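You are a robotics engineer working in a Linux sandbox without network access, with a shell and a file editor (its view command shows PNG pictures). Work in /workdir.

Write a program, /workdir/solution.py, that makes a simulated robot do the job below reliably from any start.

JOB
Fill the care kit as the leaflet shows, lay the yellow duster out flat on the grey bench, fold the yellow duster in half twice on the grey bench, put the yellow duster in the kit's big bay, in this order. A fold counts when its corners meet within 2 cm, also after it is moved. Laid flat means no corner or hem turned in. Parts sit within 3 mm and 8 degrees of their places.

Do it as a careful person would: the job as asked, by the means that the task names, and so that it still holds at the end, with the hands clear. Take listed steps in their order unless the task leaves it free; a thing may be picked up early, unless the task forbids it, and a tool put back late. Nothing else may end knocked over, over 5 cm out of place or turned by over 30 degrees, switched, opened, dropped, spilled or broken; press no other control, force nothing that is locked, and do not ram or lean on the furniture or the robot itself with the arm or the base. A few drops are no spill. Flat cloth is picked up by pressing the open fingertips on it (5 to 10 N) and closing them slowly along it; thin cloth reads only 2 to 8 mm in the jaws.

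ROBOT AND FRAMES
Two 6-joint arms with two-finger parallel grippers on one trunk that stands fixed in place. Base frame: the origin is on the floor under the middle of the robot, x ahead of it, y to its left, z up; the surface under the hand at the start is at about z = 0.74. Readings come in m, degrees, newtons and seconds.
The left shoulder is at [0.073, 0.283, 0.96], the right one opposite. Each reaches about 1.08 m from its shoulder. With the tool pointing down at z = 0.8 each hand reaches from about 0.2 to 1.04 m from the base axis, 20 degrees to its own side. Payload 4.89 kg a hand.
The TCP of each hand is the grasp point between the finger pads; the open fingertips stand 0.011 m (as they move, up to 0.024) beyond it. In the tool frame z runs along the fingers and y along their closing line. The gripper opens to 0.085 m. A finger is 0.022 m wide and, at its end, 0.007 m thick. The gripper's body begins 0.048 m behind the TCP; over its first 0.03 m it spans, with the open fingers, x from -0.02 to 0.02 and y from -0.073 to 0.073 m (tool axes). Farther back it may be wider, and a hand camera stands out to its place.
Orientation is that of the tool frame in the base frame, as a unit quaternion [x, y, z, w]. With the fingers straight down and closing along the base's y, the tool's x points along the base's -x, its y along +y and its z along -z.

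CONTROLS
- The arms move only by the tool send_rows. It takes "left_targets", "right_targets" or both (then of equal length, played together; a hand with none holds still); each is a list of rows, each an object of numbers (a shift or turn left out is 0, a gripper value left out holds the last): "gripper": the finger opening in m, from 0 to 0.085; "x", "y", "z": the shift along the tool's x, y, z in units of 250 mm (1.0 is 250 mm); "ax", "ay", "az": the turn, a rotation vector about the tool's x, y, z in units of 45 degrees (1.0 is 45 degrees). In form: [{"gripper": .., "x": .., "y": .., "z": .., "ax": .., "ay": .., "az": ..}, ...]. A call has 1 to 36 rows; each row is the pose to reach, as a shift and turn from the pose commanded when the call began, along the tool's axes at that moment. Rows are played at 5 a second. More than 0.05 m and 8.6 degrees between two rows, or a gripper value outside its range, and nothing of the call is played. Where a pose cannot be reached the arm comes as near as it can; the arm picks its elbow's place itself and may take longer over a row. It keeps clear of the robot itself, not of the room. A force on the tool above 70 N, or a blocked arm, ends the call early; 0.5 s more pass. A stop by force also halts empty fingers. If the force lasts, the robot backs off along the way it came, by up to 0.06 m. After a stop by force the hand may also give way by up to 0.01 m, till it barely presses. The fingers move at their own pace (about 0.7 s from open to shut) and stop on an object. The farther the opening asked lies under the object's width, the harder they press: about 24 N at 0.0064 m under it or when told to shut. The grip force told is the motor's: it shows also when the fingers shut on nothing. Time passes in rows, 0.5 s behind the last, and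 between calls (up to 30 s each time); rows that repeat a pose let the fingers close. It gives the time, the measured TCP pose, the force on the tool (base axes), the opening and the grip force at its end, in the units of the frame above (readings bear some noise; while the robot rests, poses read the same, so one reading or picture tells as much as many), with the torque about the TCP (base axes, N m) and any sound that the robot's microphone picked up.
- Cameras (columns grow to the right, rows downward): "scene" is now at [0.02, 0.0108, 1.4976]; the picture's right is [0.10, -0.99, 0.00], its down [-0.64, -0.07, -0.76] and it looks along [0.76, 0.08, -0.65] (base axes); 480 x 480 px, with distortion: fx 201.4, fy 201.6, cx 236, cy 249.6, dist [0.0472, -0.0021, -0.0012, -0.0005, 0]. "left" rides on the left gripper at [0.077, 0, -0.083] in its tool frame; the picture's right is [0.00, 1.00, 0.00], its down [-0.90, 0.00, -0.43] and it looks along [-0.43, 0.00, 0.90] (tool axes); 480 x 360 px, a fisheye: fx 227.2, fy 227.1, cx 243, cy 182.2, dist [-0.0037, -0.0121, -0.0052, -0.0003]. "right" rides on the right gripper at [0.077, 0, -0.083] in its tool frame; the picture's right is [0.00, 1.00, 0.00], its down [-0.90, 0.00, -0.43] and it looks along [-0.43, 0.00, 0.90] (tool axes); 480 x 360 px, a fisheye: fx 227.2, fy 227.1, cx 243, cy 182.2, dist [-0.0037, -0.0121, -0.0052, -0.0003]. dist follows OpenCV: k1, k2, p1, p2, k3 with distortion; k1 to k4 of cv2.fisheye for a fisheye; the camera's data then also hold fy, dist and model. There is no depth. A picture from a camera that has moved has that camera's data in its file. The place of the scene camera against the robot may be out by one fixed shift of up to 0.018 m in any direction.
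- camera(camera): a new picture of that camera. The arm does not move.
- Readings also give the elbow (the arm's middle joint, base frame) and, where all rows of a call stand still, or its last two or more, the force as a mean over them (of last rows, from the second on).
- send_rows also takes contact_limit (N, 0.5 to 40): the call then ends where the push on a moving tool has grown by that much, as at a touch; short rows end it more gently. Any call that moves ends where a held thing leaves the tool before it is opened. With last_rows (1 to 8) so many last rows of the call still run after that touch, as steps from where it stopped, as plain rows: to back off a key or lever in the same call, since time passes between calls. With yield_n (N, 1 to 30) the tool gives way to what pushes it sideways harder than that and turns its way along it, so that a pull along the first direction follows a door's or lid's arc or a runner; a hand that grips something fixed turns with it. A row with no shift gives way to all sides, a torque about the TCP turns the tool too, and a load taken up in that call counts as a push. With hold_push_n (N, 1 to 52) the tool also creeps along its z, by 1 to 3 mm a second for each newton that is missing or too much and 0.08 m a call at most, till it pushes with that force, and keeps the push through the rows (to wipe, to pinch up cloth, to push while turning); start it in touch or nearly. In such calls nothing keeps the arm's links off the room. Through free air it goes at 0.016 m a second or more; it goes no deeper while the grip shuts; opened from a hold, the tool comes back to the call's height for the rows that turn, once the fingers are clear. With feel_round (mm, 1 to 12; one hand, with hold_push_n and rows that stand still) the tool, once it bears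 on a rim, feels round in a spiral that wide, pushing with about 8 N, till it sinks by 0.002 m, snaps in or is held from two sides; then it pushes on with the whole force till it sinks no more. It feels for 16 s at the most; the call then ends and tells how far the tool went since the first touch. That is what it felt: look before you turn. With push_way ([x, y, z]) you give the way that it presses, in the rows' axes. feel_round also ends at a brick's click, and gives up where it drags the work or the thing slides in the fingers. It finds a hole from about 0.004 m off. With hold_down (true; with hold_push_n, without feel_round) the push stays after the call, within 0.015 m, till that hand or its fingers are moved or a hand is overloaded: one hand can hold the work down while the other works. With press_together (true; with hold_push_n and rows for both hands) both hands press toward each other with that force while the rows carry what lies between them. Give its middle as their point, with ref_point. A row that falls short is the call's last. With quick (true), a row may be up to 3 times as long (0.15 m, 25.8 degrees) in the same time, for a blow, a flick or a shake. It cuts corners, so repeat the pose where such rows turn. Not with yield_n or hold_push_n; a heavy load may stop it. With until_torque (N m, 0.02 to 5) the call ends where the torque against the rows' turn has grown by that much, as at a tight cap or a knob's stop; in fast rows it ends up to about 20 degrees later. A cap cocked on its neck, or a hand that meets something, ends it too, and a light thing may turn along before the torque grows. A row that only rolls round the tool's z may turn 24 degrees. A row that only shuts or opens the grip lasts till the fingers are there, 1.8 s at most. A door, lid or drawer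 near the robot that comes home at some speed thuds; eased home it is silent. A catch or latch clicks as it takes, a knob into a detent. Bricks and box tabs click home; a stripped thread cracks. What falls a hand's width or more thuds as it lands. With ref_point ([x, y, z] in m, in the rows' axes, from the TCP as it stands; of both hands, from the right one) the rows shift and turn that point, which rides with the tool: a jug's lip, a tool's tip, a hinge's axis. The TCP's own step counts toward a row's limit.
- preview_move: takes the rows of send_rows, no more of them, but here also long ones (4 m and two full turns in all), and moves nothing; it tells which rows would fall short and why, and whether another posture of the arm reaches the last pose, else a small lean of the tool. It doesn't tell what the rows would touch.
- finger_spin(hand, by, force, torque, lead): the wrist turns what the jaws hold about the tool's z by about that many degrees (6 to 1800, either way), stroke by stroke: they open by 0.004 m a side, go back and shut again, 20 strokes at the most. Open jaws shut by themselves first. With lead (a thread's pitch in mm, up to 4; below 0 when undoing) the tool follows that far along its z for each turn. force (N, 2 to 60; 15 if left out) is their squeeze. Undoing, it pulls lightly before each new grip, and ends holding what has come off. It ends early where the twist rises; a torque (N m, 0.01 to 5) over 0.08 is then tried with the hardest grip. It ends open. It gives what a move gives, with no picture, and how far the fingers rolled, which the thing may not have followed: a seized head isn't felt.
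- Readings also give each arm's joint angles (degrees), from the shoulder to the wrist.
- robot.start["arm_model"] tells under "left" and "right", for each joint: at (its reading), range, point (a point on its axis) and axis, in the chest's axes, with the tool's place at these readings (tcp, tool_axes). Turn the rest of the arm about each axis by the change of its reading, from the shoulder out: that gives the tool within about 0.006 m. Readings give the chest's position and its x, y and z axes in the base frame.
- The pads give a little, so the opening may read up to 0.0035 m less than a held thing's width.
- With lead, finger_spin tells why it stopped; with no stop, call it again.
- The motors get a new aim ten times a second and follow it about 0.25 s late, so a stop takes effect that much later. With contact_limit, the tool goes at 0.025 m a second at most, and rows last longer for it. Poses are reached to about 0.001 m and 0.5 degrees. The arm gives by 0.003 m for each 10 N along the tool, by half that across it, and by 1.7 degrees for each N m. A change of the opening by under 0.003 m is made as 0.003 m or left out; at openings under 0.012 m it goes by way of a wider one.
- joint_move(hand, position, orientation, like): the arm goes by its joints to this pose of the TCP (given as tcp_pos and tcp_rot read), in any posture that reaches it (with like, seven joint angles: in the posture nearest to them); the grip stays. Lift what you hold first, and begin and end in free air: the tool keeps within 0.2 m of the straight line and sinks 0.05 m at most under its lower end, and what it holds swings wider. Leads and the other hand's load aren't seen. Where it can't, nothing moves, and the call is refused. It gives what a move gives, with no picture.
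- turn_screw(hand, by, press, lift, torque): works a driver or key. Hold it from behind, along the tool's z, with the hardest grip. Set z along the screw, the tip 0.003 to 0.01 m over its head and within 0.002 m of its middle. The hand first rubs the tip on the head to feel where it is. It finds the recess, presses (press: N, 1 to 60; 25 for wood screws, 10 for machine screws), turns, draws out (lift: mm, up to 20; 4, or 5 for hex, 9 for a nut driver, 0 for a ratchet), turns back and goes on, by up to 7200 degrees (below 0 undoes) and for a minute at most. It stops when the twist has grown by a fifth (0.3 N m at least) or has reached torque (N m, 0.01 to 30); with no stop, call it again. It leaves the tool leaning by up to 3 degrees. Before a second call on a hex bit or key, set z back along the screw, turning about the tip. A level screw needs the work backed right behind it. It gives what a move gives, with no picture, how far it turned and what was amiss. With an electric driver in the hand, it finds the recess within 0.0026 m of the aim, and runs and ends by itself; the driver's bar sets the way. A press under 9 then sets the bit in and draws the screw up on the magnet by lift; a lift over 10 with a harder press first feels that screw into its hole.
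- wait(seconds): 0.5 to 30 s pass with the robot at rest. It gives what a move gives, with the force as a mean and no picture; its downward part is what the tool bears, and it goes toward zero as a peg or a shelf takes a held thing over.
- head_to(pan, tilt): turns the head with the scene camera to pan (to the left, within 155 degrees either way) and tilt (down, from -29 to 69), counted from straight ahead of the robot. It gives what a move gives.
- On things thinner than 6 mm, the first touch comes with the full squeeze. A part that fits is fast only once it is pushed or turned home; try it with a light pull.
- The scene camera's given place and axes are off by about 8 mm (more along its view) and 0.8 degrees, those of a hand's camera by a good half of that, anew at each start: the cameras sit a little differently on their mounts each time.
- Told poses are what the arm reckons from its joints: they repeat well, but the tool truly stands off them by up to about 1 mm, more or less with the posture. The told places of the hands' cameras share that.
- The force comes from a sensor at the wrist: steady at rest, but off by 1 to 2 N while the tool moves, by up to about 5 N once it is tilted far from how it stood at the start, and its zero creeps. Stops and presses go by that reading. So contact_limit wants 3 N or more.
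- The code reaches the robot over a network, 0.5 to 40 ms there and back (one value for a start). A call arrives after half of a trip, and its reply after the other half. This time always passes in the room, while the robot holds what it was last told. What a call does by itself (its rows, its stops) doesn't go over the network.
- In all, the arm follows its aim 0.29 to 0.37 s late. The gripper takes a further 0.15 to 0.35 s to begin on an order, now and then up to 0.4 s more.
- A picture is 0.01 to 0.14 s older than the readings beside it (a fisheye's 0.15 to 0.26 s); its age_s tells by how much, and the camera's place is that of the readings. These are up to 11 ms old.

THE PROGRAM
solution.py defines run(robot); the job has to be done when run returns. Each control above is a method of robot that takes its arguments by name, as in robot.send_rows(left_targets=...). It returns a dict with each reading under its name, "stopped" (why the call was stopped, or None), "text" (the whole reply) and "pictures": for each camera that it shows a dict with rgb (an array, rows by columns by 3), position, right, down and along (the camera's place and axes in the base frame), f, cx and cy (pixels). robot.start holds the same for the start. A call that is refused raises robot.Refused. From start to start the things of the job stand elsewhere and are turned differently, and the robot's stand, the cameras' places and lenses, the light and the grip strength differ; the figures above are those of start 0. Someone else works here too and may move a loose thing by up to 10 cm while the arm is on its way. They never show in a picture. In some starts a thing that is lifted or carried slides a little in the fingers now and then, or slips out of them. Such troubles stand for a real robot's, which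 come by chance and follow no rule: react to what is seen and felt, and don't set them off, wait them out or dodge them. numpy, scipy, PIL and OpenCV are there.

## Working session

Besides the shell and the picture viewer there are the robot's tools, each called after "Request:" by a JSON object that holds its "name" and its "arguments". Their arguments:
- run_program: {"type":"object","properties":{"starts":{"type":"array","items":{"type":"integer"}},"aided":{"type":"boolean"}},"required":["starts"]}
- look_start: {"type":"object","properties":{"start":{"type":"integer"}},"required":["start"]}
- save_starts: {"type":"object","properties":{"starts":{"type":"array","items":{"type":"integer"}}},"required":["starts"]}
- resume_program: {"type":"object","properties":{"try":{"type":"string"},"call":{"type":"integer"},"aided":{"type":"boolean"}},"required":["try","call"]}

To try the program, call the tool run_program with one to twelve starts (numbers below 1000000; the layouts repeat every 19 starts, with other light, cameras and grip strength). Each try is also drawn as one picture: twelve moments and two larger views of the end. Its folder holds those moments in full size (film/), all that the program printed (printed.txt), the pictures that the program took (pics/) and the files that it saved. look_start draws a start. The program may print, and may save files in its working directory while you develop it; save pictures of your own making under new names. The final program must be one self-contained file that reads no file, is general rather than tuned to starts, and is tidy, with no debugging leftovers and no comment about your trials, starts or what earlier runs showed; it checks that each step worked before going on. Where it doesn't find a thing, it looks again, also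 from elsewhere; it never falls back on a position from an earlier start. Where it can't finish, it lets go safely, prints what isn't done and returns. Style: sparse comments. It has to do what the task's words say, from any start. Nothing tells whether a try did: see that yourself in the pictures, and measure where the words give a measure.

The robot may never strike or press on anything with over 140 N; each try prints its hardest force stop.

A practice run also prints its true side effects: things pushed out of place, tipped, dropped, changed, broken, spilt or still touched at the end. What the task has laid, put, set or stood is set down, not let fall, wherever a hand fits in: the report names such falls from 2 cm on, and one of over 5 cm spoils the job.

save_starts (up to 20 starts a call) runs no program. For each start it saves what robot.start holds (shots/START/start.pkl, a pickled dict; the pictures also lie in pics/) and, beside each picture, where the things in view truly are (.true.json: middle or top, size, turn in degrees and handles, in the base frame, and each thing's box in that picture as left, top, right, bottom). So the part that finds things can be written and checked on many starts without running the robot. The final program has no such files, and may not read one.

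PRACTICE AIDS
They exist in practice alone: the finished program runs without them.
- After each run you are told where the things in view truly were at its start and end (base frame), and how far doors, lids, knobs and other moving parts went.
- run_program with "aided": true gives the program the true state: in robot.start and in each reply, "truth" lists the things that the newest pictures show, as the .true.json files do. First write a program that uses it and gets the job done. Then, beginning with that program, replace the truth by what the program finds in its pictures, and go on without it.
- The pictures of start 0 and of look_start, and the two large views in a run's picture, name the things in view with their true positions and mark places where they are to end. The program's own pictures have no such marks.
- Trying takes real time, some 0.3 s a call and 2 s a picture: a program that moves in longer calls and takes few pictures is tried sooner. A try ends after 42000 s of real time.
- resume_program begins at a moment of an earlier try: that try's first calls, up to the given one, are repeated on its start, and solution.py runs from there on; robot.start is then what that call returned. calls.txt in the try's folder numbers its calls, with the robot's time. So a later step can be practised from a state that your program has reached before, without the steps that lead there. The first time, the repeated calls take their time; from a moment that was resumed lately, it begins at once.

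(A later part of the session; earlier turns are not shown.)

```bash
cd /workdir && ls && wc -l src/*.py && ls runs | tail -15 && cat src/c1_outline.py
```

```text
__pycache__
dev
pics
runs
shots
solution.py
src
start0
   388 src/a_base.py
    79 src/b1_fit.py
   199 src/b2_parts.py
   127 src/b3_tray.py
   197 src/b4_scene.py
   398 src/b5_kit.py
   135 src/c1_outline.py
   425 src/c2_duster.py
    25 src/d_run.py
  1973 total
085_start1022
085_start1023
086_start1021
087_start200
087_start201
087_start202
087_start203
087_start204
087_start205
087_start206
087_start207
087_start208
087_start209
087_start210
087_start211


# ---------------------------------------------------------------- seeing the duster

SIDE, LAYER, PINCH, TIP = 0.313, 0.00052, 0.044, fingertip(0)
TRIM, OVERHANG, FLANGE = 0.012, 0.018, 0.012

# The hands' way in the first fold: aside, height, lean. The lean keeps the upper half from overshooting the lower one.
LAYING = [(-0.19, 0.925, 45), (-0.19, 0.886, 45), (-0.07, 0.859, 45), (0.045, 0.775, 45), (0.07, 0.755, 0),
          (0.07, 0.751, 0), (0.1, 0.751, 0)]

# The near fingertip's way round the overhanging edge: ahead of the bench's edge, above its top, opening, dip.
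# It lifts the drooping layers straight before it slides in under them.
SCOOP = np.array([(-0.034, 0.012, 0.056, 0), (-0.032, -0.006, 0.08, 18), (-0.022, -0.03, 0.08, 35),
                  (-0.008, -0.032, 0.08, 35), (-0.003, -0.014, 0.08, 35), (-0.003, 0.004, 0.076, 35),
                  (-0.003, 0.017, 0.058, 35), (0.003, 0.014, 0.038, 33), (0.007, 0.009, 0.019, 30), (0.009, 0.007, 0, 28)])


class Outline:
    """The duster from above; its points run anticlockwise, a millimetre apart."""

    def __init__(self, views, grid, allowed, z):
        yellow, seen = grid.mosaic(views, [view.yellow() for view in views], z)
        mask = cv2.morphologyEx(np.uint8((yellow > 0.5) & allowed), cv2.MORPH_OPEN, np.ones((7, 7)))
        contours = cv2.findContours(mask, cv2.RETR_EXTERNAL, cv2.CHAIN_APPROX_NONE)[0]
        contour = max(contours, key=cv2.contourArea, default=None)
        self.area = 0 if contour is None else cv2.contourArea(contour) * grid.cell ** 2 / SIDE ** 2
        if self.area < 0.04:
            raise Trouble("the duster is not in sight")
        self.grid, self.mask = grid, cv2.drawContours(np.zeros_like(mask), [contour], 0, 1, -1)
        self.open = cv2.erode(np.uint8((seen > 0) & allowed), np.ones((5, 5)), borderValue=0)
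        raw = gaussian_filter1d(grid.place(contour[:, 0, ::-1]), 1.5, axis=0, mode="wrap")
        raw = raw if cv2.contourArea(np.float32(raw), True) > 0 else raw[::-1]
        run = np.cumsum(norm(raw - np.roll(raw, 1, 0)))
        steps = np.arange(0, run[-1], 0.001)
        self.points = np.column_stack([*(np.interp(steps, run, v, period=run[-1]) for v in raw.T), np.full(len(steps), z)])
        self.middle = at(grid.xy[self.mask > 0].mean(0), z)
        self.whole = self.holds(self.points, self.open).all()
        self.quad = self.quadrangle()

    def holds(self, points, mask=None):
        index = (points[..., :2] - self.grid.low) / self.grid.cell
        return pick(self.mask if mask is None else mask, index[..., ::-1]) > 0

    def stretch(self, i, j):
        return np.roll(self.points, -i, 0)[:(j - i) % len(self.points) + 1]

    def angles(self, reach):
        """The inner angle at each point, between the points so many millimetres off."""
        a, b = (np.roll(self.points, s * reach, 0) - self.points for s in (-1, 1))
        return np.degrees(np.arctan2(np.cross(a, b)[:, 2], (a * b).sum(1))) % 360

    def tips(self):
        """The outline's corners, each with a mark from 0 to 1 for looking like a corner of the cloth."""
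        near, middling, far = map(self.angles, (14, 28, 55))
        tips = np.flatnonzero((middling == minimum_filter1d(middling, 41, mode="wrap")) & (middling < 150))
        return [(k, np.exp(-(max(near[k] - 104, 0) / 16) ** 2 - ((middling[k] - 95) / 17) ** 2 - ((far[k] - 92) / 22) ** 2))
                for k in tips]

    def quadrangle(self):
        """Where straight lines along its four sides meet; the first side is the one nearest to the robot."""
        yaw = wrap(cv2.minAreaRect(np.float32(self.points[:, :2]))[2], 90)
        ends = [np.argmax(self.points @ toward(yaw + way)) for way in (135, 225, 315, 45)]
        lines = []
        for i, j in zip(ends, np.roll(ends, -1)):
            side = self.stretch(i, j if j != i else j + 2)
            side = side[len(side) // 12:len(side) - len(side) // 12, :2]
            normal = np.linalg.svd(side - side.mean(0), full_matrices=False)[2][1]
            lines.append([*normal, normal @ side.mean(0)])
        pairs = np.stack([np.roll(lines, 1, 0), lines], 1)
        return np.array([at(np.linalg.lstsq(pair[:, :2], pair[:, 2], rcond=None)[0], self.middle[2]) for pair in pairs])

    def corners(self):
        """The quadrangle's corners, each moved to where the edges run that are close to it."""
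        corners = []
        for k, corner in enumerate(self.quad):
            ways = unit(self.quad[[(k + 1) % 4, k - 1]] - corner)
            normals = np.cross(UP, ways)
            along, aside = ways @ (self.points - corner).T, normals @ (self.points - corner).T
            close = (along > 0.01) & (along < 0.035) & (abs(aside) < np.minimum(along, 0.025))
            shifts = (aside * close).sum(1) / np.maximum(close.sum(1), 1)
            corners.append(corner + np.linalg.lstsq(normals, shifts, rcond=None)[0])
        return np.array(corners)

    def sides(self):
        return norm(np.roll(self.quad, -1, 0) - self.quad)

    def is_flat(self, creases):
        """Whether it shows in full size, with no hem tucked in and no corner more cut off than creases explain."""
        corners, hull = self.corners(), cv2.convexHull(np.float32(self.points[:, :2]))
        dent = max(cv2.pointPolygonTest(hull, p[:2].tolist(), True) for p in self.points[::3])
        blunt, bent = (norm(self.points - ends[:, None]).min(1).max() for ends in (corners, self.quad))
        return (self.whole and norm(corners - np.roll(corners, 1, 0)).min() > SIDE - 0.008 - creases
                and dent < 0.0065 + creases / 2 and blunt < 0.009 + creases / 2 and bent < 0.014 + creases)

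    def footing(self, tip, along, inward, hem):
        """Where to pinch it near this tip: both fingertips on the cloth, or at least astride of it."""
        a, b = (v.reshape(-1, 1) for v in np.meshgrid(np.arange(0.014, 0.1, 0.002), np.arange(-0.03, 0.07, 0.002)))
        places = tip + a * along + b * inward
        pads = places[:, None] + [0.009 * s * along + 0.027 * t * inward for s in (-1, 0, 1) for t in (-1, 1)]
        bare = 1 - self.holds(pads).mean(1) + 9 * ~self.holds(places)
        return places[np.argmin((a + abs(b - 0.03 * hem)).ravel() + (0.3 if hem else 0.04) * bare)]

    def pairs(self, last):
        """Pairs of places to lift it by, the best first, as (places, inward, whether along a hem)."""
        found = []
        for (i, first), (j, second) in itertools.permutations(self.tips(), 2):
            a, b = self.points[[i, j]]
            length, along = norm(b - a), unit(b - a)
            inward = np.cross(UP, along)
            bulge = abs((self.stretch(i, j) - a) @ inward).max()
            straight = bulge < 0.016 and (max(first, second) > 0.25 or length > 0.26) or bulge < 0.04 and self.area > 0.6
            hem = (straight and self.area > 0.25 and 0.16 < length < SIDE + 0.02
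                   and self.holds(self.stretch(i, j), self.open).mean() > 0.7)
            worth = 0.6 * min(length, 0.3) + 0.06 * (first + second) - 0.1 * (length > 0.35 and self.area > 0.36)
            if hem:
                handy = 0.3 * inward @ last if self.area < 0.8 else 0.2 * min(inward @ last, 0) - 0.4 * max(inward[0], 0)
                worth = 0.3 + (0.4 + first + second) * min(length / 0.3, 1) ** 3 * (1 + handy - 15 * bulge)
            if hem and self.area > 0.92 and length > 0.27:
                # Always the right-hand hem: each comes in its turn, and none is creased over and over.
                worth = length + np.interp(heading(inward), [-180, -90, 0, 90], [4.3, 4.5, 3.7, 6.5], period=360)
            if length > 0.13 and (hem or i < j):
                found.append((worth, (self.footing(a, along, inward, hem), self.footing(b, -along, inward, hem)), inward, hem))
        return [option[1:] for option in sorted(found, key=lambda option: -option[0])]

    def singles(self):
        """Places for one hand, as (place, closing line): near its corners first, then farther in."""
        tips = [self.points[k] for k, _ in sorted(self.tips(), key=lambda tip: -tip[1])]
        places = []
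        for depth, tip in itertools.product((0.04, 0.075), tips):
            near = self.points[norm(self.points - tip) < 0.04]
            inward = unit(near.mean(0) - tip)
            places.append((tip + depth * inward, inward))
        places += [(self.middle, toward(way)) for way in (0, 90)]
        return [(place, way) for place, way in places if self.holds(place)]
```

```bash
cd /workdir && cat src/c2_duster.py src/d_run.py
```

```text
# ---------------------------------------------------------------- spreading, folding and stowing the duster

def pose(arm, tip, yaw, lean=0, side=0):
    """The hand's pose with its shut fingertips at this place, leaning toward that side as far as its reach allows."""
    R = arm.leaning(tip + TIP * UP, turn(toward(side + 90), lean) @ down(yaw), 0.022)
    return tip - TIP * R[:, 2], R


def scooping(arm, tip, opening, dip, way=90):
    """The hand's pose and opening with its near fingertip at this place, lower than the far one by the angle dip."""
    R = turn(toward(way), -dip) @ down(way - 90 - 90 * arm.sign)
    return tip - fingertip(opening) * R[:, 2] + arm.sign * opening / 2 * R[:, 1], R, opening


class Duster:
    def __init__(self, scene):
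        self.scene, self.rig = scene, scene.rig
        self.arms = self.rig.arms
        self.front = self.y = None
        self.last, self.missed, self.loose, self.drags = np.zeros(3), [], 0, 0

    def begin(self):
        scene = self.scene
        self.front, self.y = scene.front, scene.tray.p[1] - 0.305
        scene.duster = np.zeros((0, 3))
        scene.update()

    def pack(self, kit):
        for _ in range(4):
            try:
                self.begin()
                self.turn_round(self.fold_again(self.fold(self.spread())))
                kit.inspect()
                self.scene.update()
                return self.stow()
            except Trouble as trouble:
                print("duster:", trouble)
                self.let_go()
        raise Trouble("the duster is not folded and in its bay")

    def lookout(self):
        return {arm: (*pose(arm, at([self.front + 0.17, self.y + arm.sign * 0.145], 1.02), -90 * arm.sign), OPEN)
                for arm in self.arms}

    def bare(self, grid):
        """Where nothing but the duster is yellow."""
        tray = self.scene.tray
        parts = (tray.outside(grid.xy) < 0.003) & (tray.local(grid.xy)[..., 0] > BAY[1, 0] + 0.008)
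        return (grid.xy[..., 0] > self.front + 0.001) & ~parts & ~self.scene.leaflet.screens(grid.xy)

    def outline(self, views, right, left, z):
        grid = Grid([self.front - 0.02, self.y - right], [self.front + 0.55, self.y + left], 0.001)
        return Outline(views, grid, self.bare(grid), z)

    def look(self, z=BENCH + 0.002):
        def raised(arm, height, aside):
            p = at(arm.p + [0, aside * arm.sign, 0], max(arm.p[2], height))
            return p, arm.leaning(p, arm.R, 0.012)

        self.rig.move({arm: [raised(arm, 0.88, 0.01), raised(arm, 0.97, 0.05), goal]
                       for arm, goal in self.lookout().items()}, rest=3)
        return self.outline([self.rig.look(arm) for arm in self.arms], 0.38, 0.44, z)

    def seek(self):
        """Looks for it all over the bench."""
        views = []
        for y in 0.35, 0, -0.35, -0.6:
            place = at([self.front + 0.17, self.y + y], 0)
            views += self.scene.views(self.scene.nearest(place), [(place, yaw, 0.3) for yaw in (-70, 70)])
        try:
            return self.outline(views, 0.7, 0.62, BENCH + 0.008)
        except Trouble:
            raise Lost("the duster is nowhere to be seen") from None

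    def standing(self, arm, place, yaw, opening):
        """The pose with open fingertips just above this place; for reach it leans only about the closing line."""
        for pitch in sorted(range(-30, 31, 3), key=abs):
            R = down(yaw, pitch)
            p = at(place, self.scene.level(place) + 0.009 + 0.011 * abs(R[2, 0])) - fingertip(opening) * R[:, 2]
            if arm.reaches(p - 0.03 * R[:, 2], R, 0.008):
                break
        return p, R

    def abreast(self, middle, z, apart, way, yaws, *lean):
        """Both hands' poses about this middle; way is the heading from the right one to the left one."""
        return {arm: pose(arm, at(middle, z) + arm.sign * apart / 2 * toward(way), way + yaws[arm], *lean)
                for arm in self.arms}

    def approach(self, spots, opening):
        """The way from where the hands are down to these poses."""
        def above(arm, height, aside):
            p = spots[arm][0] + [0, aside * arm.sign, height]
            return p, arm.leaning(p, spots[arm][1], 0.012), opening

        return [{arm: (arm.p, arm.R) for arm in spots}, {arm: above(arm, 0.16, 0.07) for arm in spots},
                {arm: above(arm, 0.1, 0) for arm in spots}, spots]

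    def clearance(self, spots, route, opening=PINCH):
        """The least room on the way to these poses and along the route; below 0 if the hands cannot go there."""
        if any(self.scene.headroom(p, R, opening) < 0.002 or p[0] < self.front + 0.012 or
               any(norm(p - miss) < 0.015 for miss in self.missed) for p, R in spots.values()):
            return -1
        least, route = 0.03, self.approach(spots, opening) + route
        for k, (start, goal) in enumerate(zip(route, route[1:])):
            ways = {arm: arm.between(start[arm], goal[arm]) for arm in goal}
            angle = max(angle for angle, _ in ways.values())
            count = max(angle / 20, *(norm(goal[arm][0] - start[arm][0]) / 0.04 for arm in goal))
            for s in np.linspace(0, 1, 2 + int(count))[1:]:
                poses = {arm: way(s) for arm, (_, way) in ways.items()}
                if k > 2 and angle > 150 or not all(arm.reaches(*poses[arm], 0.003) for arm in poses):
                    return -1
                least = min(least, self.rig.gap(poses) - 0.018,
                            *(self.scene.room(arm, *poses[arm], opening)[0] - 0.002 for arm in poses))
                if least < 0:
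                    return least
        return least

    def follow(self, route, speed=0.15, rest=0):
        self.rig.move({arm: [step[arm] for step in route] for arm in route[0]}, speed, rest)

    def descend(self, spots, opening):
        self.follow(self.approach(spots, opening)[1:-1], 0.2, 1)
        self.follow([spots], 0.06, 1)

    def press(self, arms, opening):
        """Bears on the cloth with some ten newtons."""
        self.rig.play({arm: [(arm.p, arm.R, opening)] * 12 for arm in arms}, hold_push_n=8)
        self.rig.move({arm: [(arm.p - UP * np.clip(0.0003 * (10 - arm.force[2]), 0, 0.002),)] for arm in arms})

    def gather(self, spots):
        """Presses the open fingertips on the cloth and shuts them."""
        self.descend(spots, PINCH)
        grips = [PINCH] * 9 + [0.034, 0.024, 0.014, 0, 0, 0]
        self.rig.play({arm: [(arm.p, arm.R, grip) for grip in grips] for arm in spots}, hold_push_n=7)
        self.lift(spots)

    def lift(self, spots):
        self.rig.move({arm: [(arm.p + 0.012 * UP, None, 0)] for arm in spots}, 0.05, 1)
        empty = [spots[arm][0] for arm in spots if arm.width < 0.0012]
        self.missed = self.missed + empty if empty else []
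        if empty:
            raise Trouble("the fingers did not get hold of it")

    def release(self, sweep=None):
        arms = [arm for arm in self.arms if arm.grip == 0]
        self.rig.move({arm: [(None, None, 0.04)] for arm in arms}, rest=1)
        if sweep:
            self.follow(sweep, 0.05)
        self.rise(arms)

    def slip_off(self, route):
        """Opens the jaws while going on, so that the finger on the top layer does not push that back."""
        steps = (0, 0.012), (1 / 3, 0.024), (2 / 3, 0.036), (1, 0.036), (1, 0.036)
        self.rig.play({arm: [(arm.p + s * (p - arm.p), R, grip) for s, grip in steps] for arm, (p, R) in route[0].items()})
        self.follow(route[1:], 0.05)
        self.rise(self.arms)

    def rise(self, arms, height=0.04):
        self.rig.move({arm: [(arm.p + height * UP, arm.leaning(arm.p + height * UP, arm.R, 0.008))] for arm in arms}, 0.1)

    def let_go(self):
        """Frees the hands; if it still hangs from one, that one lays it on the bench."""
        self.rig.settle(*self.arms)
        holders = [arm for arm in self.arms if arm.grip == 0 and arm.width > 0.001 and arm.p[2] > BENCH + 0.07]
        holder = max(holders, key=lambda arm: arm.width, default=None)
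        for arm in self.arms:
            if arm.grip == 0 and arm is not holder:
                self.rig.go(arm, grip=PINCH, rest=1)
        if holder:
            other = self.rig.other(holder)
            p = at(other.p + [0, 0.1 * other.sign, 0], max(other.p[2], 0.95))
            self.rig.go(other, p, other.leaning(p, other.R, 0.012))
            self.scene.park(other)
            self.trail(self.trail_route(holder, holder.p, holder.yaw()))
        for arm in self.arms:
            if arm.p[2] < BENCH + 0.06:
                self.rise([arm], 0.06)

    def spread(self):
        """Lifts it and drags it out over the bench, until it lies flat."""
        best = stalled = 0
        for _ in range(14):
            try:
                outline = self.look()
            except Trouble as trouble:
                print("duster:", trouble)
                outline, stalled = self.seek(), 2
            if outline.is_flat(np.interp(self.drags, [3, 9], [0, 0.005])):
                return outline
            self.drags += outline.area > 0.92
            stalled = stalled + 1 if stalled > 1 or outline.area < min(best + 0.04, 0.6) else 0
            best = max(best, outline.area)
            try:
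                plan = stalled < 2 and self.choose_drag(outline)
                self.last = np.zeros(3)
                if plan:
                    self.drag_out(*plan)
                else:
                    best = stalled = 0
                    self.unfurl(outline)
            except Trouble as trouble:
                print("duster:", trouble)
                self.let_go()
        raise Trouble("it does not come to lie flat")

    def trail_route(self, arm, place, yaw):
        """Straight up, and then down aslant across the bench."""
        near, far = (at([self.front + x, self.y + arm.sign * y], z) for x, y, z in ((0.05, -0.15, 1.16), (0.27, 0.1, 0.765)))
        return [{arm: pose(arm, tip, yaw)} for tip in (
            at(place, max(place[2], 0.86)), at(place, 1.16) + 0.3 * at(near - place, 0), near,
            0.2 * near + 0.8 * far - 0.03 * UP, far, at(far, BENCH + 0.008))]

    def trail(self, route):
        self.follow(route[:3], 0.15, 4)
        self.follow(route[3:], 0.12, 1)
        self.release()

    def unfurl(self, outline):
        """Hangs it from one hand, and lays it out again."""
        for arm in sorted(self.arms, key=lambda arm: -arm.sign * (outline.middle[1] - self.y / 2)):
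            self.scene.park(self.rig.other(arm))
            self.scene.travel(arm, *self.lookout()[arm])
            for (place, way), side in itertools.product(outline.singles(), (90, -90)):
                spots = {arm: self.standing(arm, place, heading(way) + side, PINCH)}
                route = self.trail_route(arm, place, heading(way) + side)
                if self.clearance(spots, route) > 0:
                    self.gather(spots)
                    return self.trail(route)
        self.missed = []
        raise Trouble("no hand finds a place to take it by")

    def drag_route(self, apart, yaws, away):
        y = self.y - max(apart / 2 - 0.138, 0)
        steps = ([(0.06, 1.11), (-0.025, 1.11), (-0.025, 0.855), (0.1, 0.8), (0.28, 0.772), (0.27, 0.745)] if away else
                 [(0.3, 1.075), (0.355, 1.035), (0.3, 0.985), (0.11, 0.8), (0.075, 0.772), (0.085, 0.745)])
        return [self.abreast([self.front + x, y], z, apart, 90, yaws) for x, z in steps]

    def choose_drag(self, outline):
        for places, inward, hem in outline.pairs(self.last)[:12]:
            plans = []
            for (p, q), *turns in itertools.product((places, places[::-1]), (-180, 0), (0, -180)):
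                way, apart, yaws = heading(p - q), norm(p - q), dict(zip(self.arms, turns))
                away = not hem or inward @ toward(way - 90) < 0
                spots = {arm: self.standing(arm, place, way + yaws[arm], PINCH) for arm, place in zip(self.arms, (p, q))}
                lifted = [self.abreast((p + q) / 2, z, apart, way, yaws) for z in (0.82, 0.92)]
                if abs(wrap(way - 90)) < 125:
                    room = self.clearance(spots, lifted + self.drag_route(apart, yaws, away))
                    plans.append((min(room, 0.01) + 0.004 * away * (room > 0) - 1e-5 * abs(wrap(way - 90)), room,
                                  spots, lifted, apart, yaws, away))
            best = max(plans, key=lambda plan: plan[0])
            if best[1] > 0:
                return best[2:]
        return None

    def drag_out(self, spots, lifted, apart, yaws, away):
        self.gather(spots)
        self.follow([*lifted, self.drag_route(apart, yaws, away)[0]], rest=3)
        self.rig.move({arm: [(arm.p + [0, arm.sign * (0.44 - apart) / 2, 0],)] for arm in self.arms}, contact_limit=3)
        self.rig.settle(*self.arms)
        apart = max(norm(self.arms[0].p - self.arms[1].p) - 0.018, apart - 0.003)
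        self.rig.move({arm: [(None, None, 0)] for arm in self.arms})
        if min(arm.width for arm in self.arms) < 0.001:
            raise Trouble("it slipped out of the fingers")
        route = self.drag_route(apart, yaws, away)
        self.follow(route[:2], 0.13, 4)
        self.follow(route[2:-1], 0.13, 1)
        self.follow(route[-1:], 0.05)
        self.last = toward(0 if away else 180)
        self.smooth(self.last)

    def smooth(self, way):
        """Opens the fingertips pressed on the pleats that they made, and strokes the corners outward."""
        steps = [(0, 0, 0)] * 6 + [(grip / 2, 0, grip) for grip in np.arange(0.012, 0.045, 0.004)]
        steps += [(0.022 + 0.015 * s, 0.006 * s, PINCH) for s in np.linspace(0, 1.2, 7).clip(0, 1)]
        self.rig.play({arm: [(arm.p + ahead * way + [0, aside * arm.sign, 0], arm.R, grip) for ahead, aside, grip in steps]
                       for arm in self.arms}, hold_push_n=4)
        self.rise(self.arms)

    def fold(self, outline):
        """Lifts it by the middles of two hems, so that it hangs in half, and lays it down sideways."""
        a, b, c, d = outline.corners()
        near, far = (outline.points[np.argmin(norm(outline.points - middle))] for middle in ((a + b) / 2, (c + d) / 2))
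        along = unit(far - near)
        places = near + 0.014 * along, far - 0.014 * along
        apart, plans = norm(far - near) - 0.028, []
        for y in sorted(self.y + np.linspace(-0.09, 0.09, 7), key=abs):
            side = 1 if y > self.y - 0.02 else -1
            for (p, q), *turns in itertools.product((places, places[::-1]), (0, 180), (0, 180)):
                way, yaws = heading(p - q), dict(zip(self.arms, turns))
                swung = 180 * (abs(way) > 90)
                spots = {arm: self.standing(arm, place, way + yaws[arm], PINCH) for arm, place in zip(self.arms, (p, q))}
                route = [self.abreast((p + q) / 2, z, apart, way, yaws) for z in (0.8, 0.925)]
                route += [self.abreast([self.front + 0.175, y + side * s], z, apart, swung, yaws, lean, 90 * side)
                          for s, z, lean in LAYING]
                plans.append((self.clearance(spots, route), spots, route, side))
            room, spots, route, side = max(plans, key=lambda plan: plan[0])
            if room > 0.008:
                break
        if room < 0:
            raise Trouble("the hands have no room for the first fold")
        self.gather(spots)
        self.follow(route[:4], 0.12, 3)
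        self.follow(route[4:-1], 0.1)
        self.release(route[-1:])
        self.loose = -side
        outline = self.look(BENCH + 0.004)
        self.check(outline, SIDE)
        return outline

    def check(self, outline, length, tolerance=0.014):
        if not outline.whole or abs(outline.sides() - 0.004 - [SIDE / 2, length] * 2).max() > tolerance:
            raise Trouble("its corners do not meet")

    def scoop(self, outline, layers):
        """Draws its near edge out over the bench's, where the near fingers lift all layers into the jaws."""
        a, b = outline.corners()[:2]
        apart, way = norm(a - b) - 0.032, heading(a - b)
        middle = at((a + b) / 2 - 0.016 * toward(way - 90), BENCH + 0.009)
        spots = {arm: scooping(arm, middle + arm.sign * apart / 2 * toward(way), 0.056, 0, way)[:2] for arm in self.arms}
        if self.clearance(spots, []) < 0:
            raise Trouble("the hands have no room at its near edge")
        self.descend(spots, 0.056)
        edge = at([self.front - TRIM, middle[1]], BENCH)

        def step(ahead, high, opening, dip):
            return {arm: scooping(arm, edge + [ahead, arm.sign * apart / 2, high], opening, dip) for arm in self.arms}

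        def play(table):
            steps = [step(*row) for a, b in zip(table, table[1:]) for row in np.linspace(a, b, 5)[1:]]
            self.rig.play({arm: [step[arm] for step in steps] for arm in self.arms})

        for more in 0, 0.004, 0.008:
            table = SCOOP - np.outer([1, 1, 1, 0.5, 0, 0, 0, 0, 0, 0], [more, 0, 0, 0])
            self.press(self.arms, 0.056)
            self.follow([{arm: (at(p, arm.p[2]), R) for arm, (p, R, _) in step(*table[0]).items()}], 0.04)
            self.follow([step(*table[0])], 0.05)
            play(table)
            self.lift(spots)
            if self.holds(layers):
                return edge, apart, OVERHANG + more + FLANGE
            self.follow([step(*table[-1])], 0.05)
            play(table[[9, 8, 7, 5]])
            self.follow([step(*table[0])], 0.05)
        raise Trouble("the fingers do not get all its layers")

    def holds(self, layers):
        return min(arm.width for arm in self.arms) > 0.0008 + layers * LAYER

    def carry(self, middle, apart, steps, way=90):
        """The route of both hands with a scooped edge; the steps are (ahead of this middle, height, lean)."""
        yaws = dict(zip(self.arms, (-180, 0)))
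        return [self.abreast(middle + ahead * toward(way - 90), z, apart, way, yaws, lean) for ahead, z, lean in steps]

    def margin(self):
        """How far the loose corners stand out beside the hand, judged by the hems just ahead of it."""
        arm = self.rig.left if self.loose > 0 else self.rig.right
        view = self.rig.look(arm)
        aside, ahead = np.meshgrid(np.arange(-0.004, 0.024, 0.0005), np.linspace(0.03, 0.04, 7))
        points = at(arm.tcp, BENCH + 0.003) + np.dstack([ahead, arm.sign * aside, 0 * ahead])
        hem = np.median(np.where(view.sample(view.yellow(), points) > 0.5, aside, aside.min()).max(1))
        return 1.4 * hem - 0.004

    def fold_again(self, outline):
        """Takes the near end over to the far one; the hands lean there, since a sharp bend would leave it standing."""
        edge, apart, bite = self.scoop(outline, 2)
        length, margin = outline.sides()[1::2].mean() - bite + FLANGE, self.margin()
        self.follow(self.carry(edge, apart, [(0.05, 0.8, 0), (0.14, 0.855, 0)]), 0.08, 2)
        grid = Grid(edge + [length - 0.08, -0.13, 0], edge + [length + 0.03, 0.13, 0], 0.001)
        _, _, c, d = Outline([self.rig.look(arm) for arm in self.arms], grid, self.bare(grid), BENCH + 0.003).corners()
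        if abs(norm(d - c) - SIDE / 2) > 0.02:
            raise Trouble("its far end does not lie flat")
        middle = (c + d) / 2 + self.loose * ((norm(d - c) - apart) / 2 - margin) * unit(d - c)
        for lean in 25, 18, 10, 0:
            steps = [(-0.03, 0.8), (-0.001, 0.773), (0.002, 0.765), (0.023, 0.767), (0.044, 0.771)]
            route = self.carry(middle, apart, [(ahead - bite, z, lean) for ahead, z in steps], heading(d - c))
            if min(self.scene.room(arm, *route[-1][arm], 0.036)[0] for arm in self.arms) > 0.008:
                break
        self.follow(route[:3], 0.06, 1)
        self.slip_off(route[3:])
        outline = self.look(BENCH + 0.007)
        self.check(outline, SIDE / 2)
        return outline

    def turn_round(self, outline):
        """Presses on its middle and swings it round, so that the open edge comes to the front."""
        a, b, c, d = outline.quad
        arm, yaw = self.rig.left, heading(a + d - b - c)
        self.scene.park(self.rig.right)
        spots = {arm: self.standing(arm, outline.middle, yaw, 0.075)}
        if self.clearance(spots, [], 0.075) < 0:
            raise Trouble("the hand has no room to turn it")
        self.descend(spots, 0.075)
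        self.press([arm], 0.075)
        place = at([self.front + 0.12, np.clip(0, self.y - 0.07, self.y + 0.06)], arm.p[2])
        self.rig.move({arm: [(place,), (place, down(0)), (place, down(-90))]}, 0.05, 1)
        self.rig.play({arm: [(place + k * 0.008 * UP, arm.R, arm.grip) for k in range(1, 7)]})
        self.rise([arm], 0.1)

    def stow(self):
        """Takes it by its open edge, and lays it into the bay from the far side."""
        tray = self.scene.tray
        outline = self.look(BENCH + 0.007)
        self.check(outline, SIDE / 2)
        edge, apart, bite = self.scoop(outline, 4)
        self.follow(self.carry(edge, apart, [(0.045, 0.82, 0), (0.12, 0.92, 0)]), 0.08)
        for lean in -25, -20, -15, -10, 0:
            route = self.carry(tray.place((BAY[0, 0], 0), 0), apart, [
                (0.12, 0.92, 0), (0.18, 0.905, 0), (0.176, 0.9 - bite, 0), (0.075 + bite, 0.82, lean / 2),
                (0.036 + bite, 0.782, lean), (0.026 + bite, 0.769, lean), (0.005 + bite, 0.774, lean),
                (0.015, 0.787, lean)], heading(tray.R[:, 1]))
            if all(arm.reaches(*route[-1][arm], least=0.16) for arm in self.arms):
                break
        self.follow(route[:2], 0.1, 2)
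        self.follow(route[2:6], 0.06, 1)
        self.slip_off(route[6:])
        self.follow([route[0]])
        self.scene.park(self.rig.right)
        views = self.scene.views(self.rig.left, [(tray.place((-0.02, 0), 0), 0, 0.25)])
        outline = self.outline(views, 0, 0.5, FLOOR + 0.007)
        self.check(outline, SIDE / 2, 0.028)
        corners = tray.local(outline.quad)
        if (corners < BAY[0] - 0.004).any() or (corners > BAY[1] + 0.004).any():
            raise Trouble("it does not lie inside the bay")


# ---------------------------------------------------------------- the job

def run(robot):
    rig = Rig(robot)
    scene = Scene(rig)
    kit, duster = Kit(scene), Duster(scene)
    steps = [("finding the things", scene.survey), ("filling the kit", kit.fill),
             ("spreading, folding and stowing the duster", lambda: duster.pack(kit)),
             ("checking the kit", kit.fill)]
    for k, (_, step) in enumerate(steps):
        try:
            step()
        except Exception as trouble:
            print("Not done (%r): %s." % (trouble, "; ".join(name for name, _ in steps[k:])))
            break
    endings = [kit.abandon] if kit.held else [duster.let_go]
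    if scene.leaflet:
        endings += [functools.partial(scene.park, arm) for arm in rig.arms]
    for ending in endings:
        try:
            ending()
        except Exception as trouble:
            print("While clearing the hands:", trouble)
```

```bash
cd /workdir && cat src/a_base.py
```

```text
"""Fills the care kit, then spreads the duster, folds it twice and lays it in the big bay."""
import functools
import itertools

import cv2
import numpy as np
from scipy.ndimage import gaussian_filter1d, minimum_filter1d
from scipy.spatial.transform import Rotation

BENCH = 0.74
UP = np.array([0.0, 0.0, 1.0])
OPEN = 0.085
CORNERS = np.array(list(itertools.product((-1, 1), repeat=3)))


class Trouble(Exception):
    """A step did not go as planned."""


class Lost(Exception):
    """A thing of the job cannot be found any more."""


# ---------------------------------------------------------------- geometry

def unit(v):
    v = np.asarray(v, float)
    return v / (np.linalg.norm(v, axis=-1, keepdims=True) + 1e-12)


def norm(v):
    return np.linalg.norm(v, axis=-1)


def at(xy, z):
    return np.array([xy[0], xy[1], z], float)


def heading(v):
    return float(np.degrees(np.arctan2(v[1], v[0])))


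def toward(degrees):
    return np.array([np.cos(np.radians(degrees)), np.sin(np.radians(degrees)), 0.0])


def wrap(degrees, period=360):
    return (degrees + period / 2) % period - period / 2


def turn(axis, degrees):
    return Rotation.from_rotvec(unit(axis) * np.radians(degrees)).as_matrix()


def aligning(a, b):
    """The least turn that takes direction a to b."""
    return turn(np.cross(a, b), heading([a @ b, norm(np.cross(a, b))]))


def rotvec(R):
    return Rotation.from_matrix(R).as_rotvec()


def down(yaw=0.0, pitch=0.0):
    """Tool pointing down; at yaw 0 it closes along y, and pitch tips the fingers away from the camera."""
    return turn(UP, yaw) @ turn([0, 1, 0], 180 - pitch)


def fingertip(opening):
    """How far the fingertips stand beyond the TCP."""
    return 0.0571 * np.sqrt(1 - ((opening / 2 - 0.0048) / 0.0571) ** 2) - 0.0322


@functools.lru_cache(64)
def hand_boxes(opening):
    """Boxes (middles, half sizes) that fill the gripper, in the tool frame."""
    half, tip = opening / 2, fingertip(opening)
    finger = [(0.011, half, half + 0.0075, tip - 0.038, tip),
              (0.011, half, half + 0.015, tip - 0.045, tip - 0.018),
              (0.02, half - 0.004, half + 0.031, tip - 0.075, tip - 0.04),
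              (0.02, 0, 0.05 + 0.55 * half, -0.11, -0.062)]
    boxes = [([-x, a, near], [x, b, far]) for x, *ys, near, far in finger for a, b in (ys, (-ys[1], -ys[0]))]
    boxes += [([-0.032, -0.04, -0.1], [0.032, 0.04, -0.07]), ([-0.045, -0.045, -0.3], [0.045, 0.045, -0.1]),
              ([0.03, -0.025, -0.125], [0.1, 0.025, -0.07]), ([-0.055, -0.03, -0.125], [-0.03, 0.03, -0.077])]
    low, high = np.array(boxes).transpose(1, 0, 2)
    return (low + high) / 2, (high - low) / 2


# ---------------------------------------------------------------- cameras

# From shade to glare: the logarithms of brightness, red over green and green over blue, against the bench's grey.
COLOURS = {
    "cream": [(0.25, 0.08, 0.2), (0.55, 0.04, 0.13), (0.8, -0.03, 0.03), (1.15, -0.06, -0.02)],
    "white": [(0.4, 0.05, 0.06), (0.7, -0.06, -0.06), (1.1, -0.1, -0.07)],
    "orange": [(-0.9, 0.66, 0.75), (-0.2, 0.5, 1.15), (0.15, 0.33, 1.02), (0.5, 0.12, 0.62), (0.7, 0.07, 0.5)],
    "brown": [(-1.3, 0.34, 0.28), (-0.6, 0.58, 0.44), (0.15, 0.34, 0.38)],
    "black": [(-1.7, 0.07, 0.03), (-0.8, 0.12, 0.05), (-0.35, 0.12, 0.05)],
    "tan": [(-0.7, 0.35, 0.33), (-0.1, 0.27, 0.4), (0.3, 0.18, 0.33), (0.6, 0.07, 0.21), (0.8, 0.07, 0.21)],
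    "steel": [(-0.5, 0.04, 0.08), (0.35, 0.04, 0.09)],
    "bristle": [(-1.4, 0.1, 0.07), (-0.5, 0.17, 0.13), (0.15, 0.12, 0.13)],
    "green": [(-0.9, -0.6, 0.42), (-0.1, -0.86, 0.42), (0.3, -0.5, 0.23), (0.7, -0.2, 0.06)],
    "olive": [(-0.9, 0.06, 0.2), (0.05, 0.03, 0.19)],
    "red": [(-0.9, 1, 0.17), (-0.3, 1.25, 0.2), (0.15, 0.68, 0.11), (0.55, 0.27, 0)],
    "amber": [(-0.8, 0.66, 0.5), (-0.3, 0.6, 0.9), (0.1, 0.38, 0.85), (0.45, 0.17, 0.33)],
    "grey": [(-0.9, 0, 0), (0.3, 0, 0)],
}
TINT = np.float32([[1 / 3, 1, 0], [1 / 3, -1, 1], [1 / 3, 0, -1]])


def pick(image, uv):
    """The image's values at these pixels; 0 outside it."""
    flat = np.asarray(uv, np.float32).reshape(-1, 2)
    padded = np.resize(flat, (len(flat) // 1024 + 1, 1024, 2)) if len(flat) else np.zeros((1, 1, 2), np.float32)
    values = cv2.remap(image, padded, None, cv2.INTER_LINEAR).reshape(-1, *image.shape[2:])
    return values[:len(flat)].reshape(np.shape(uv)[:-1] + image.shape[2:])


class View:
    """A picture of a hand's fisheye camera; mount is a correction of the camera's place, in its own axes."""

    def __init__(self, picture, hand, mount):
        self.rgb = np.asarray(picture["rgb"])
        u, _, v = np.linalg.svd(np.array([picture["right"], picture["down"], picture["along"]], float).T)
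        self.told = np.array(picture["position"], float), u @ v
        self.focal = np.array([picture["f"], picture["fy"]])
        self.middle = np.array([picture["cx"], picture["cy"]])
        self.k = np.array(picture["dist"], float)
        self.hand = hand
        self.remount(mount)
        self.clear = self.unhidden()
        grey = self.grey()
        self.colour, self.ceiling = np.float32(self.rgb / grey), np.log(255 / grey + 0.12)
        self.tint = np.log(self.colour + 0.12) @ TINT
        self.matches = {}

    def unhidden(self):
        """1 where the picture shows the room, 0 on the gripper and at the rim."""
        p, R, opening = self.hand
        clear = np.zeros(self.rgb.shape[:2], np.uint8)
        cv2.circle(clear, tuple(self.middle.astype(int).tolist()), int(self.focal[0]), 1, -1)
        for middle, size in list(zip(*hand_boxes(opening)))[:-3]:
            box = p + (middle + CORNERS * (size + 0.002)) @ R.T
            cv2.fillConvexPoly(clear, cv2.convexHull(self.project(box).astype(np.int32)), 0)
        clear[[0, -1]] = clear[:, [0, -1]] = 0
        return cv2.erode(clear, np.ones((3, 3))).astype(np.float32)

    def grey(self):
        """The bench's colour in this picture."""
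        pixels = cv2.blur(np.float32(self.rgb), (5, 5))[self.clear > 0][::7]
        pixels = pixels[(pixels.max(1) > 35) & (pixels.max(1) < 190)] + 1
        grey = np.ones(3)
        for tolerance in (0.25, 0.15, 0.1):
            tint = pixels / grey
            spread = np.ptp(tint, axis=1) / tint.max(1)
            grey = np.median(pixels[spread <= max(tolerance, np.percentile(spread, 5))], 0)
        return grey

    def match(self, name):
        """Near 1 where the picture has this colour, or what overexposure leaves of it."""
        if name not in self.matches:
            scale = np.float32([0.16, 0.05, 0.06]) + np.float32([0, 0.1, 0.12]) * np.abs(COLOURS[name]).max(0)
            keys = np.minimum(COLOURS[name] @ np.linalg.inv(TINT), self.ceiling) @ TINT
            keys, tint = np.float32(keys / scale), np.float32(self.tint / scale)
            far = np.inf
            for a, b in zip(keys, keys[1:]):
                share = np.clip((tint - a) @ (b - a) / ((b - a) @ (b - a) + 1e-6), 0, 1)
                far = np.minimum(far, ((tint - a - share[..., None] * (b - a)) ** 2).sum(-1))
            self.matches[name] = np.exp(-0.5 * far)
        return self.matches[name]

    def yellow(self):
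        """From 0 to 1 as a pixel goes from the bench's, the wood's or a part's colour to the duster's."""
        _, red, yellow = np.moveaxis(cv2.GaussianBlur(self.tint, (0, 0), 0.7), -1, 0)
        return np.clip((yellow - 2 * red - 0.12) / 0.2, 0, 1) * (red > -0.25)

    def remount(self, mount):
        p, R = self.told
        self.p = p + R @ mount[:3]
        self.R = R @ Rotation.from_rotvec(mount[3:]).as_matrix()

    def project(self, points):
        q = (np.asarray(points, float) - self.p) @ self.R
        r = norm(q[..., :2]) + 1e-12
        angle = np.minimum(np.arctan2(r, q[..., 2]), 1.5)
        bent = angle * np.polyval([*self.k[::-1], 1], angle ** 2)
        return q[..., :2] * (bent / r)[..., None] * self.focal + self.middle

    def sample(self, image, points):
        return pick(image, self.project(points))


class Grid:
    """A level raster: rows run along x, columns along y."""

    def __init__(self, low, high, cell):
        self.low, self.cell = np.array(low[:2], float), cell
        self.shape = tuple(np.ceil((np.array(high[:2]) - self.low) / cell).astype(int))
        self.xy = self.low + cell * np.stack(np.indices(self.shape), -1)

    def points(self, z):
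        return np.dstack([self.xy, np.full(self.shape, z)])

    def place(self, index):
        return self.low + self.cell * np.asarray(index, float)

    def mosaic(self, views, images, z=BENCH):
        """The images laid on this level, each where its camera is the nearest; and how well a cell is seen."""
        points = self.points(z)
        weights = np.array([(view.sample(view.clear, points) > 0.99) * (0.4 / norm(points - view.p)) ** 8
                            for view in views])
        total = sum(w * view.sample(image, points) for w, view, image in zip(weights, views, images))
        return total / (weights.sum(0) + 1e-9), weights.sum(0)

    def peaks(self, score, count, apart):
        score, found = score.copy(), []
        while len(found) < count and score.max() > 0:
            found.append(self.place(np.unravel_index(np.argmax(score), score.shape)))
            score[norm(self.xy - found[-1]) < apart] = 0
        return found


# ---------------------------------------------------------------- arms

class Arm:
    def __init__(self, side, start):
        self.side = side
        model = start["arm_model"][side]
        joints = np.array(model["point"])
        normal = np.array(model["axis"][1])
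        planar = joints - np.outer(joints @ normal, normal)
        self.base = joints[0] + np.array(start["chest position"])
        self.links = norm(planar[3] - planar[1]), norm(planar[4] - planar[3])
        self.span = sum(self.links)
        along = np.array(model["axis"][6])
        self.wrist = abs((joints[6] - joints[5]) @ model["axis"][5])
        self.offset = (np.array(model["tcp"]) - joints[0]) @ normal
        self.length = abs((np.array(model["tcp"]) - joints[5]) @ along)
        self.sign = np.sign(self.base[1])
        self.parked = at([0.42, 0.38 if self.sign > 0 else -0.68], 1.02), down()
        self.mount = np.zeros(6)
        self.grip = OPEN
        self.read(start)
        self.p, self.R = self.tcp, self.axes

    def read(self, reply):
        self.tcp = np.array(reply[self.side + "_tcp_pos"], float)
        self.axes = Rotation.from_quat(reply[self.side + "_tcp_rot"]).as_matrix()
        self.force = np.array(reply.get(self.side + "_mean force", reply[self.side + "_contact_force"]), float)
        self.width = float(reply[self.side + "_gripper_width"])

    def wrist_joints(self, p, R):
        """Where the wrist's last and first joint are for this pose, and the normal of the arm's plane."""
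        last = p - R[:, 2] * self.length
        d = last - self.base
        normal = toward(heading(d) + 90 - np.degrees(np.arcsin(np.clip(self.offset / norm(d[:2]), -1, 1))))
        return last, last - self.wrist * unit(np.cross(R[:, 2], normal)) - self.offset * normal, normal

    def reaches(self, p, R, spare=0.015, least=0.22):
        _, first, normal = self.wrist_joints(p, R)
        return (least < norm(first - self.base) < self.span - spare and abs(R[:, 2] @ normal) < 0.92
                and abs(self.roll(p, R)) < 168)

    def roll(self, p, R):
        normal = self.wrist_joints(p, R)[2]
        return heading([normal @ R[:, 1], -normal @ R[:, 0]])

    def yaw(self):
        return heading((aligning(self.R[:, 2], -UP) @ self.R)[:, 1]) - 90

    def between(self, start, goal):
        """The turn that it takes, and the poses on the way; the wrist rolls the way that its range allows."""
        (p, R), (q, S) = start[:2], goal[:2]
        axis = np.cross(R[:, 2], S[:, 2])
        tilt = heading([R[:, 2] @ S[:, 2], norm(axis)])
        spin = heading((S[:, 0] @ turn(axis, tilt) @ R)[:2])
        spin += 360 * round((self.roll(p, R) - self.roll(q, S) - spin) / 360)
        return np.hypot(tilt, spin), lambda s: (p + s * (q - p), turn(axis, s * tilt) @ R @ turn(UP, s * spin))

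    def leaning(self, p, R, spare=0.02):
        """R, tipped away from the shoulder as far as it takes to reach p."""
        axis = np.cross(p - self.base, UP)
        for degrees in range(0, 65, 2):
            if norm(self.wrist_joints(p, turn(axis, degrees) @ R)[1] - self.base) < self.span - spare:
                break
        return turn(axis, degrees) @ R

    def balls(self, p, R):
        """Balls (middle, radius) that fill the arm at this pose."""
        last, first, normal = self.wrist_joints(p, R)
        side = np.sign(self.offset) * normal
        upper, fore = self.links
        d = min(norm(first - self.base), self.span)
        ahead = (upper ** 2 - fore ** 2 + d ** 2) / (2 * d)
        way = unit(first - self.base)
        elbow = self.base + ahead * way + np.sqrt(max(upper ** 2 - ahead ** 2, 0)) * unit(UP - way * way[2])
        knee = first + self.offset * normal
        x, y, z = R.T
        limbs = [(self.base + 0.138 * side, elbow + 0.138 * side, 0.065), (elbow, elbow + 0.16 * side, 0.065),
                 (elbow, first, 0.045), (first - 0.02 * side, knee, 0.042),
                 (knee + 0.02 * unit(knee - last), last, 0.042), (last - 0.02 * z, p - 0.1 * z, 0.042),
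                 (p - 0.06 * z - 0.055 * y, p - 0.06 * z + 0.055 * y, 0.02), (p - 0.083 * z + 0.075 * x, p - 0.1 * z, 0.025),
                 (p - 0.06 * z, p + 0.01 * z, 0.018)]
        return (np.concatenate([np.linspace(a, b, 9) for a, b, _ in limbs]),
                np.repeat([radius for *_, radius in limbs], 9))

    def row(self, p, R, grip):
        shift = self.R.T @ (p - self.p) / 0.25
        spin = np.degrees(rotvec(self.R.T @ R)) / 45
        return dict(zip(("x", "y", "z", "ax", "ay", "az", "gripper"), map(float, [*shift, *spin, grip])))


class Rig:
    """Both arms and the cameras, in base coordinates."""

    def __init__(self, robot):
        self.robot = robot
        self.left, self.right = Arm("left", robot.start), Arm("right", robot.start)
        self.arms = self.left, self.right

    def other(self, arm):
        return self.right if arm is self.left else self.left

    def gap(self, poses):
        """The room between the arms at these poses; an arm left out stays where it is."""
        (a, ra), (b, rb) = (arm.balls(*poses.get(arm, (arm.p, arm.R))[:2]) for arm in self.arms)
        return (norm(a[:, None] - b) - ra[:, None] - rb).min()

    def allows(self, arm, p, R, spare=0.008):
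        """Whether the arm can take this pose while the other one is parked."""
        other = self.other(arm)
        return arm.reaches(p, R, spare) and self.gap({arm: (p, R), other: other.parked}) > 0.08

    def play(self, rows, **options):
        """Plays rows of (place, axes, opening) for each arm; tells why they were stopped, if they were."""
        count = len(next(iter(rows.values())))
        for first in range(0, count, 36):
            part = {arm: r[first:first + 36] for arm, r in rows.items()}
            targets = {arm.side + "_targets": [arm.row(*row) for row in r] for arm, r in part.items()}
            reply = self.robot.send_rows(**targets, **options)
            stopped = reply["stopped"]
            for arm in self.arms:
                arm.read(reply)
            for arm, r in part.items():
                arm.p, arm.R, arm.grip = r[-1]
                astray = norm(arm.tcp - arm.p) > 0.012 or norm(rotvec(arm.R.T @ arm.axes)) > 0.08
                rested = len(r) > 2 and norm(r[-1][0] - r[-3][0]) < 1e-6 and norm(arm.force) < 4
                if stopped or astray or rested or "hold_push_n" in options:
                    arm.p, arm.R = arm.tcp, arm.axes
                if astray and not options:
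                    stopped = stopped or "the %s hand fell short" % arm.side
            if stopped:
                return stopped
        return None

    def move(self, routes, speed=0.2, rest=0, **options):
        """Leads each arm through its waypoints (place, axes, opening); what is left out stays as it is."""
        last = {arm: (arm.p, arm.R, arm.grip) for arm in routes}
        rows = {arm: [] for arm in routes}
        for k in range(max(map(len, routes.values()))):
            goal = {}
            for arm, route in routes.items():
                given = (*route[k], None, None)[:3] if k < len(route) else (None,) * 3
                goal[arm] = tuple(old if new is None else new for old, new in zip(last[arm], given))
            ways = {arm: arm.between(last[arm], goal[arm]) for arm in routes}
            steps = max(max(5 * norm(goal[arm][0] - last[arm][0]) / speed, ways[arm][0] / 8) for arm in routes)
            steps = max(1, int(np.ceil(steps - 1e-6)))
            for arm in routes:
                rows[arm] += [(*ways[arm][1](s), goal[arm][2]) for s in np.arange(1, steps + 1) / steps]
            last = goal
        stopped = self.play({arm: r + r[-1:] * rest for arm, r in rows.items()}, **options)
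        if stopped and not options:
            raise Trouble(stopped)
        return stopped

    def go(self, arm, p=None, R=None, grip=None, **options):
        return self.move({arm: [(p, R, grip)]}, **options)

    def settle(self, *arms):
        """Rests, then takes the measured poses as the commanded ones."""
        reply = self.robot.wait(seconds=0.5)
        for arm in self.arms:
            arm.read(reply)
        for arm in arms:
            arm.p, arm.R = arm.tcp, arm.axes

    def look(self, arm):
        reply = self.robot.camera(camera=arm.side)
        return View(reply["pictures"][arm.side], (arm.tcp, arm.axes, arm.width), arm.mount)
```

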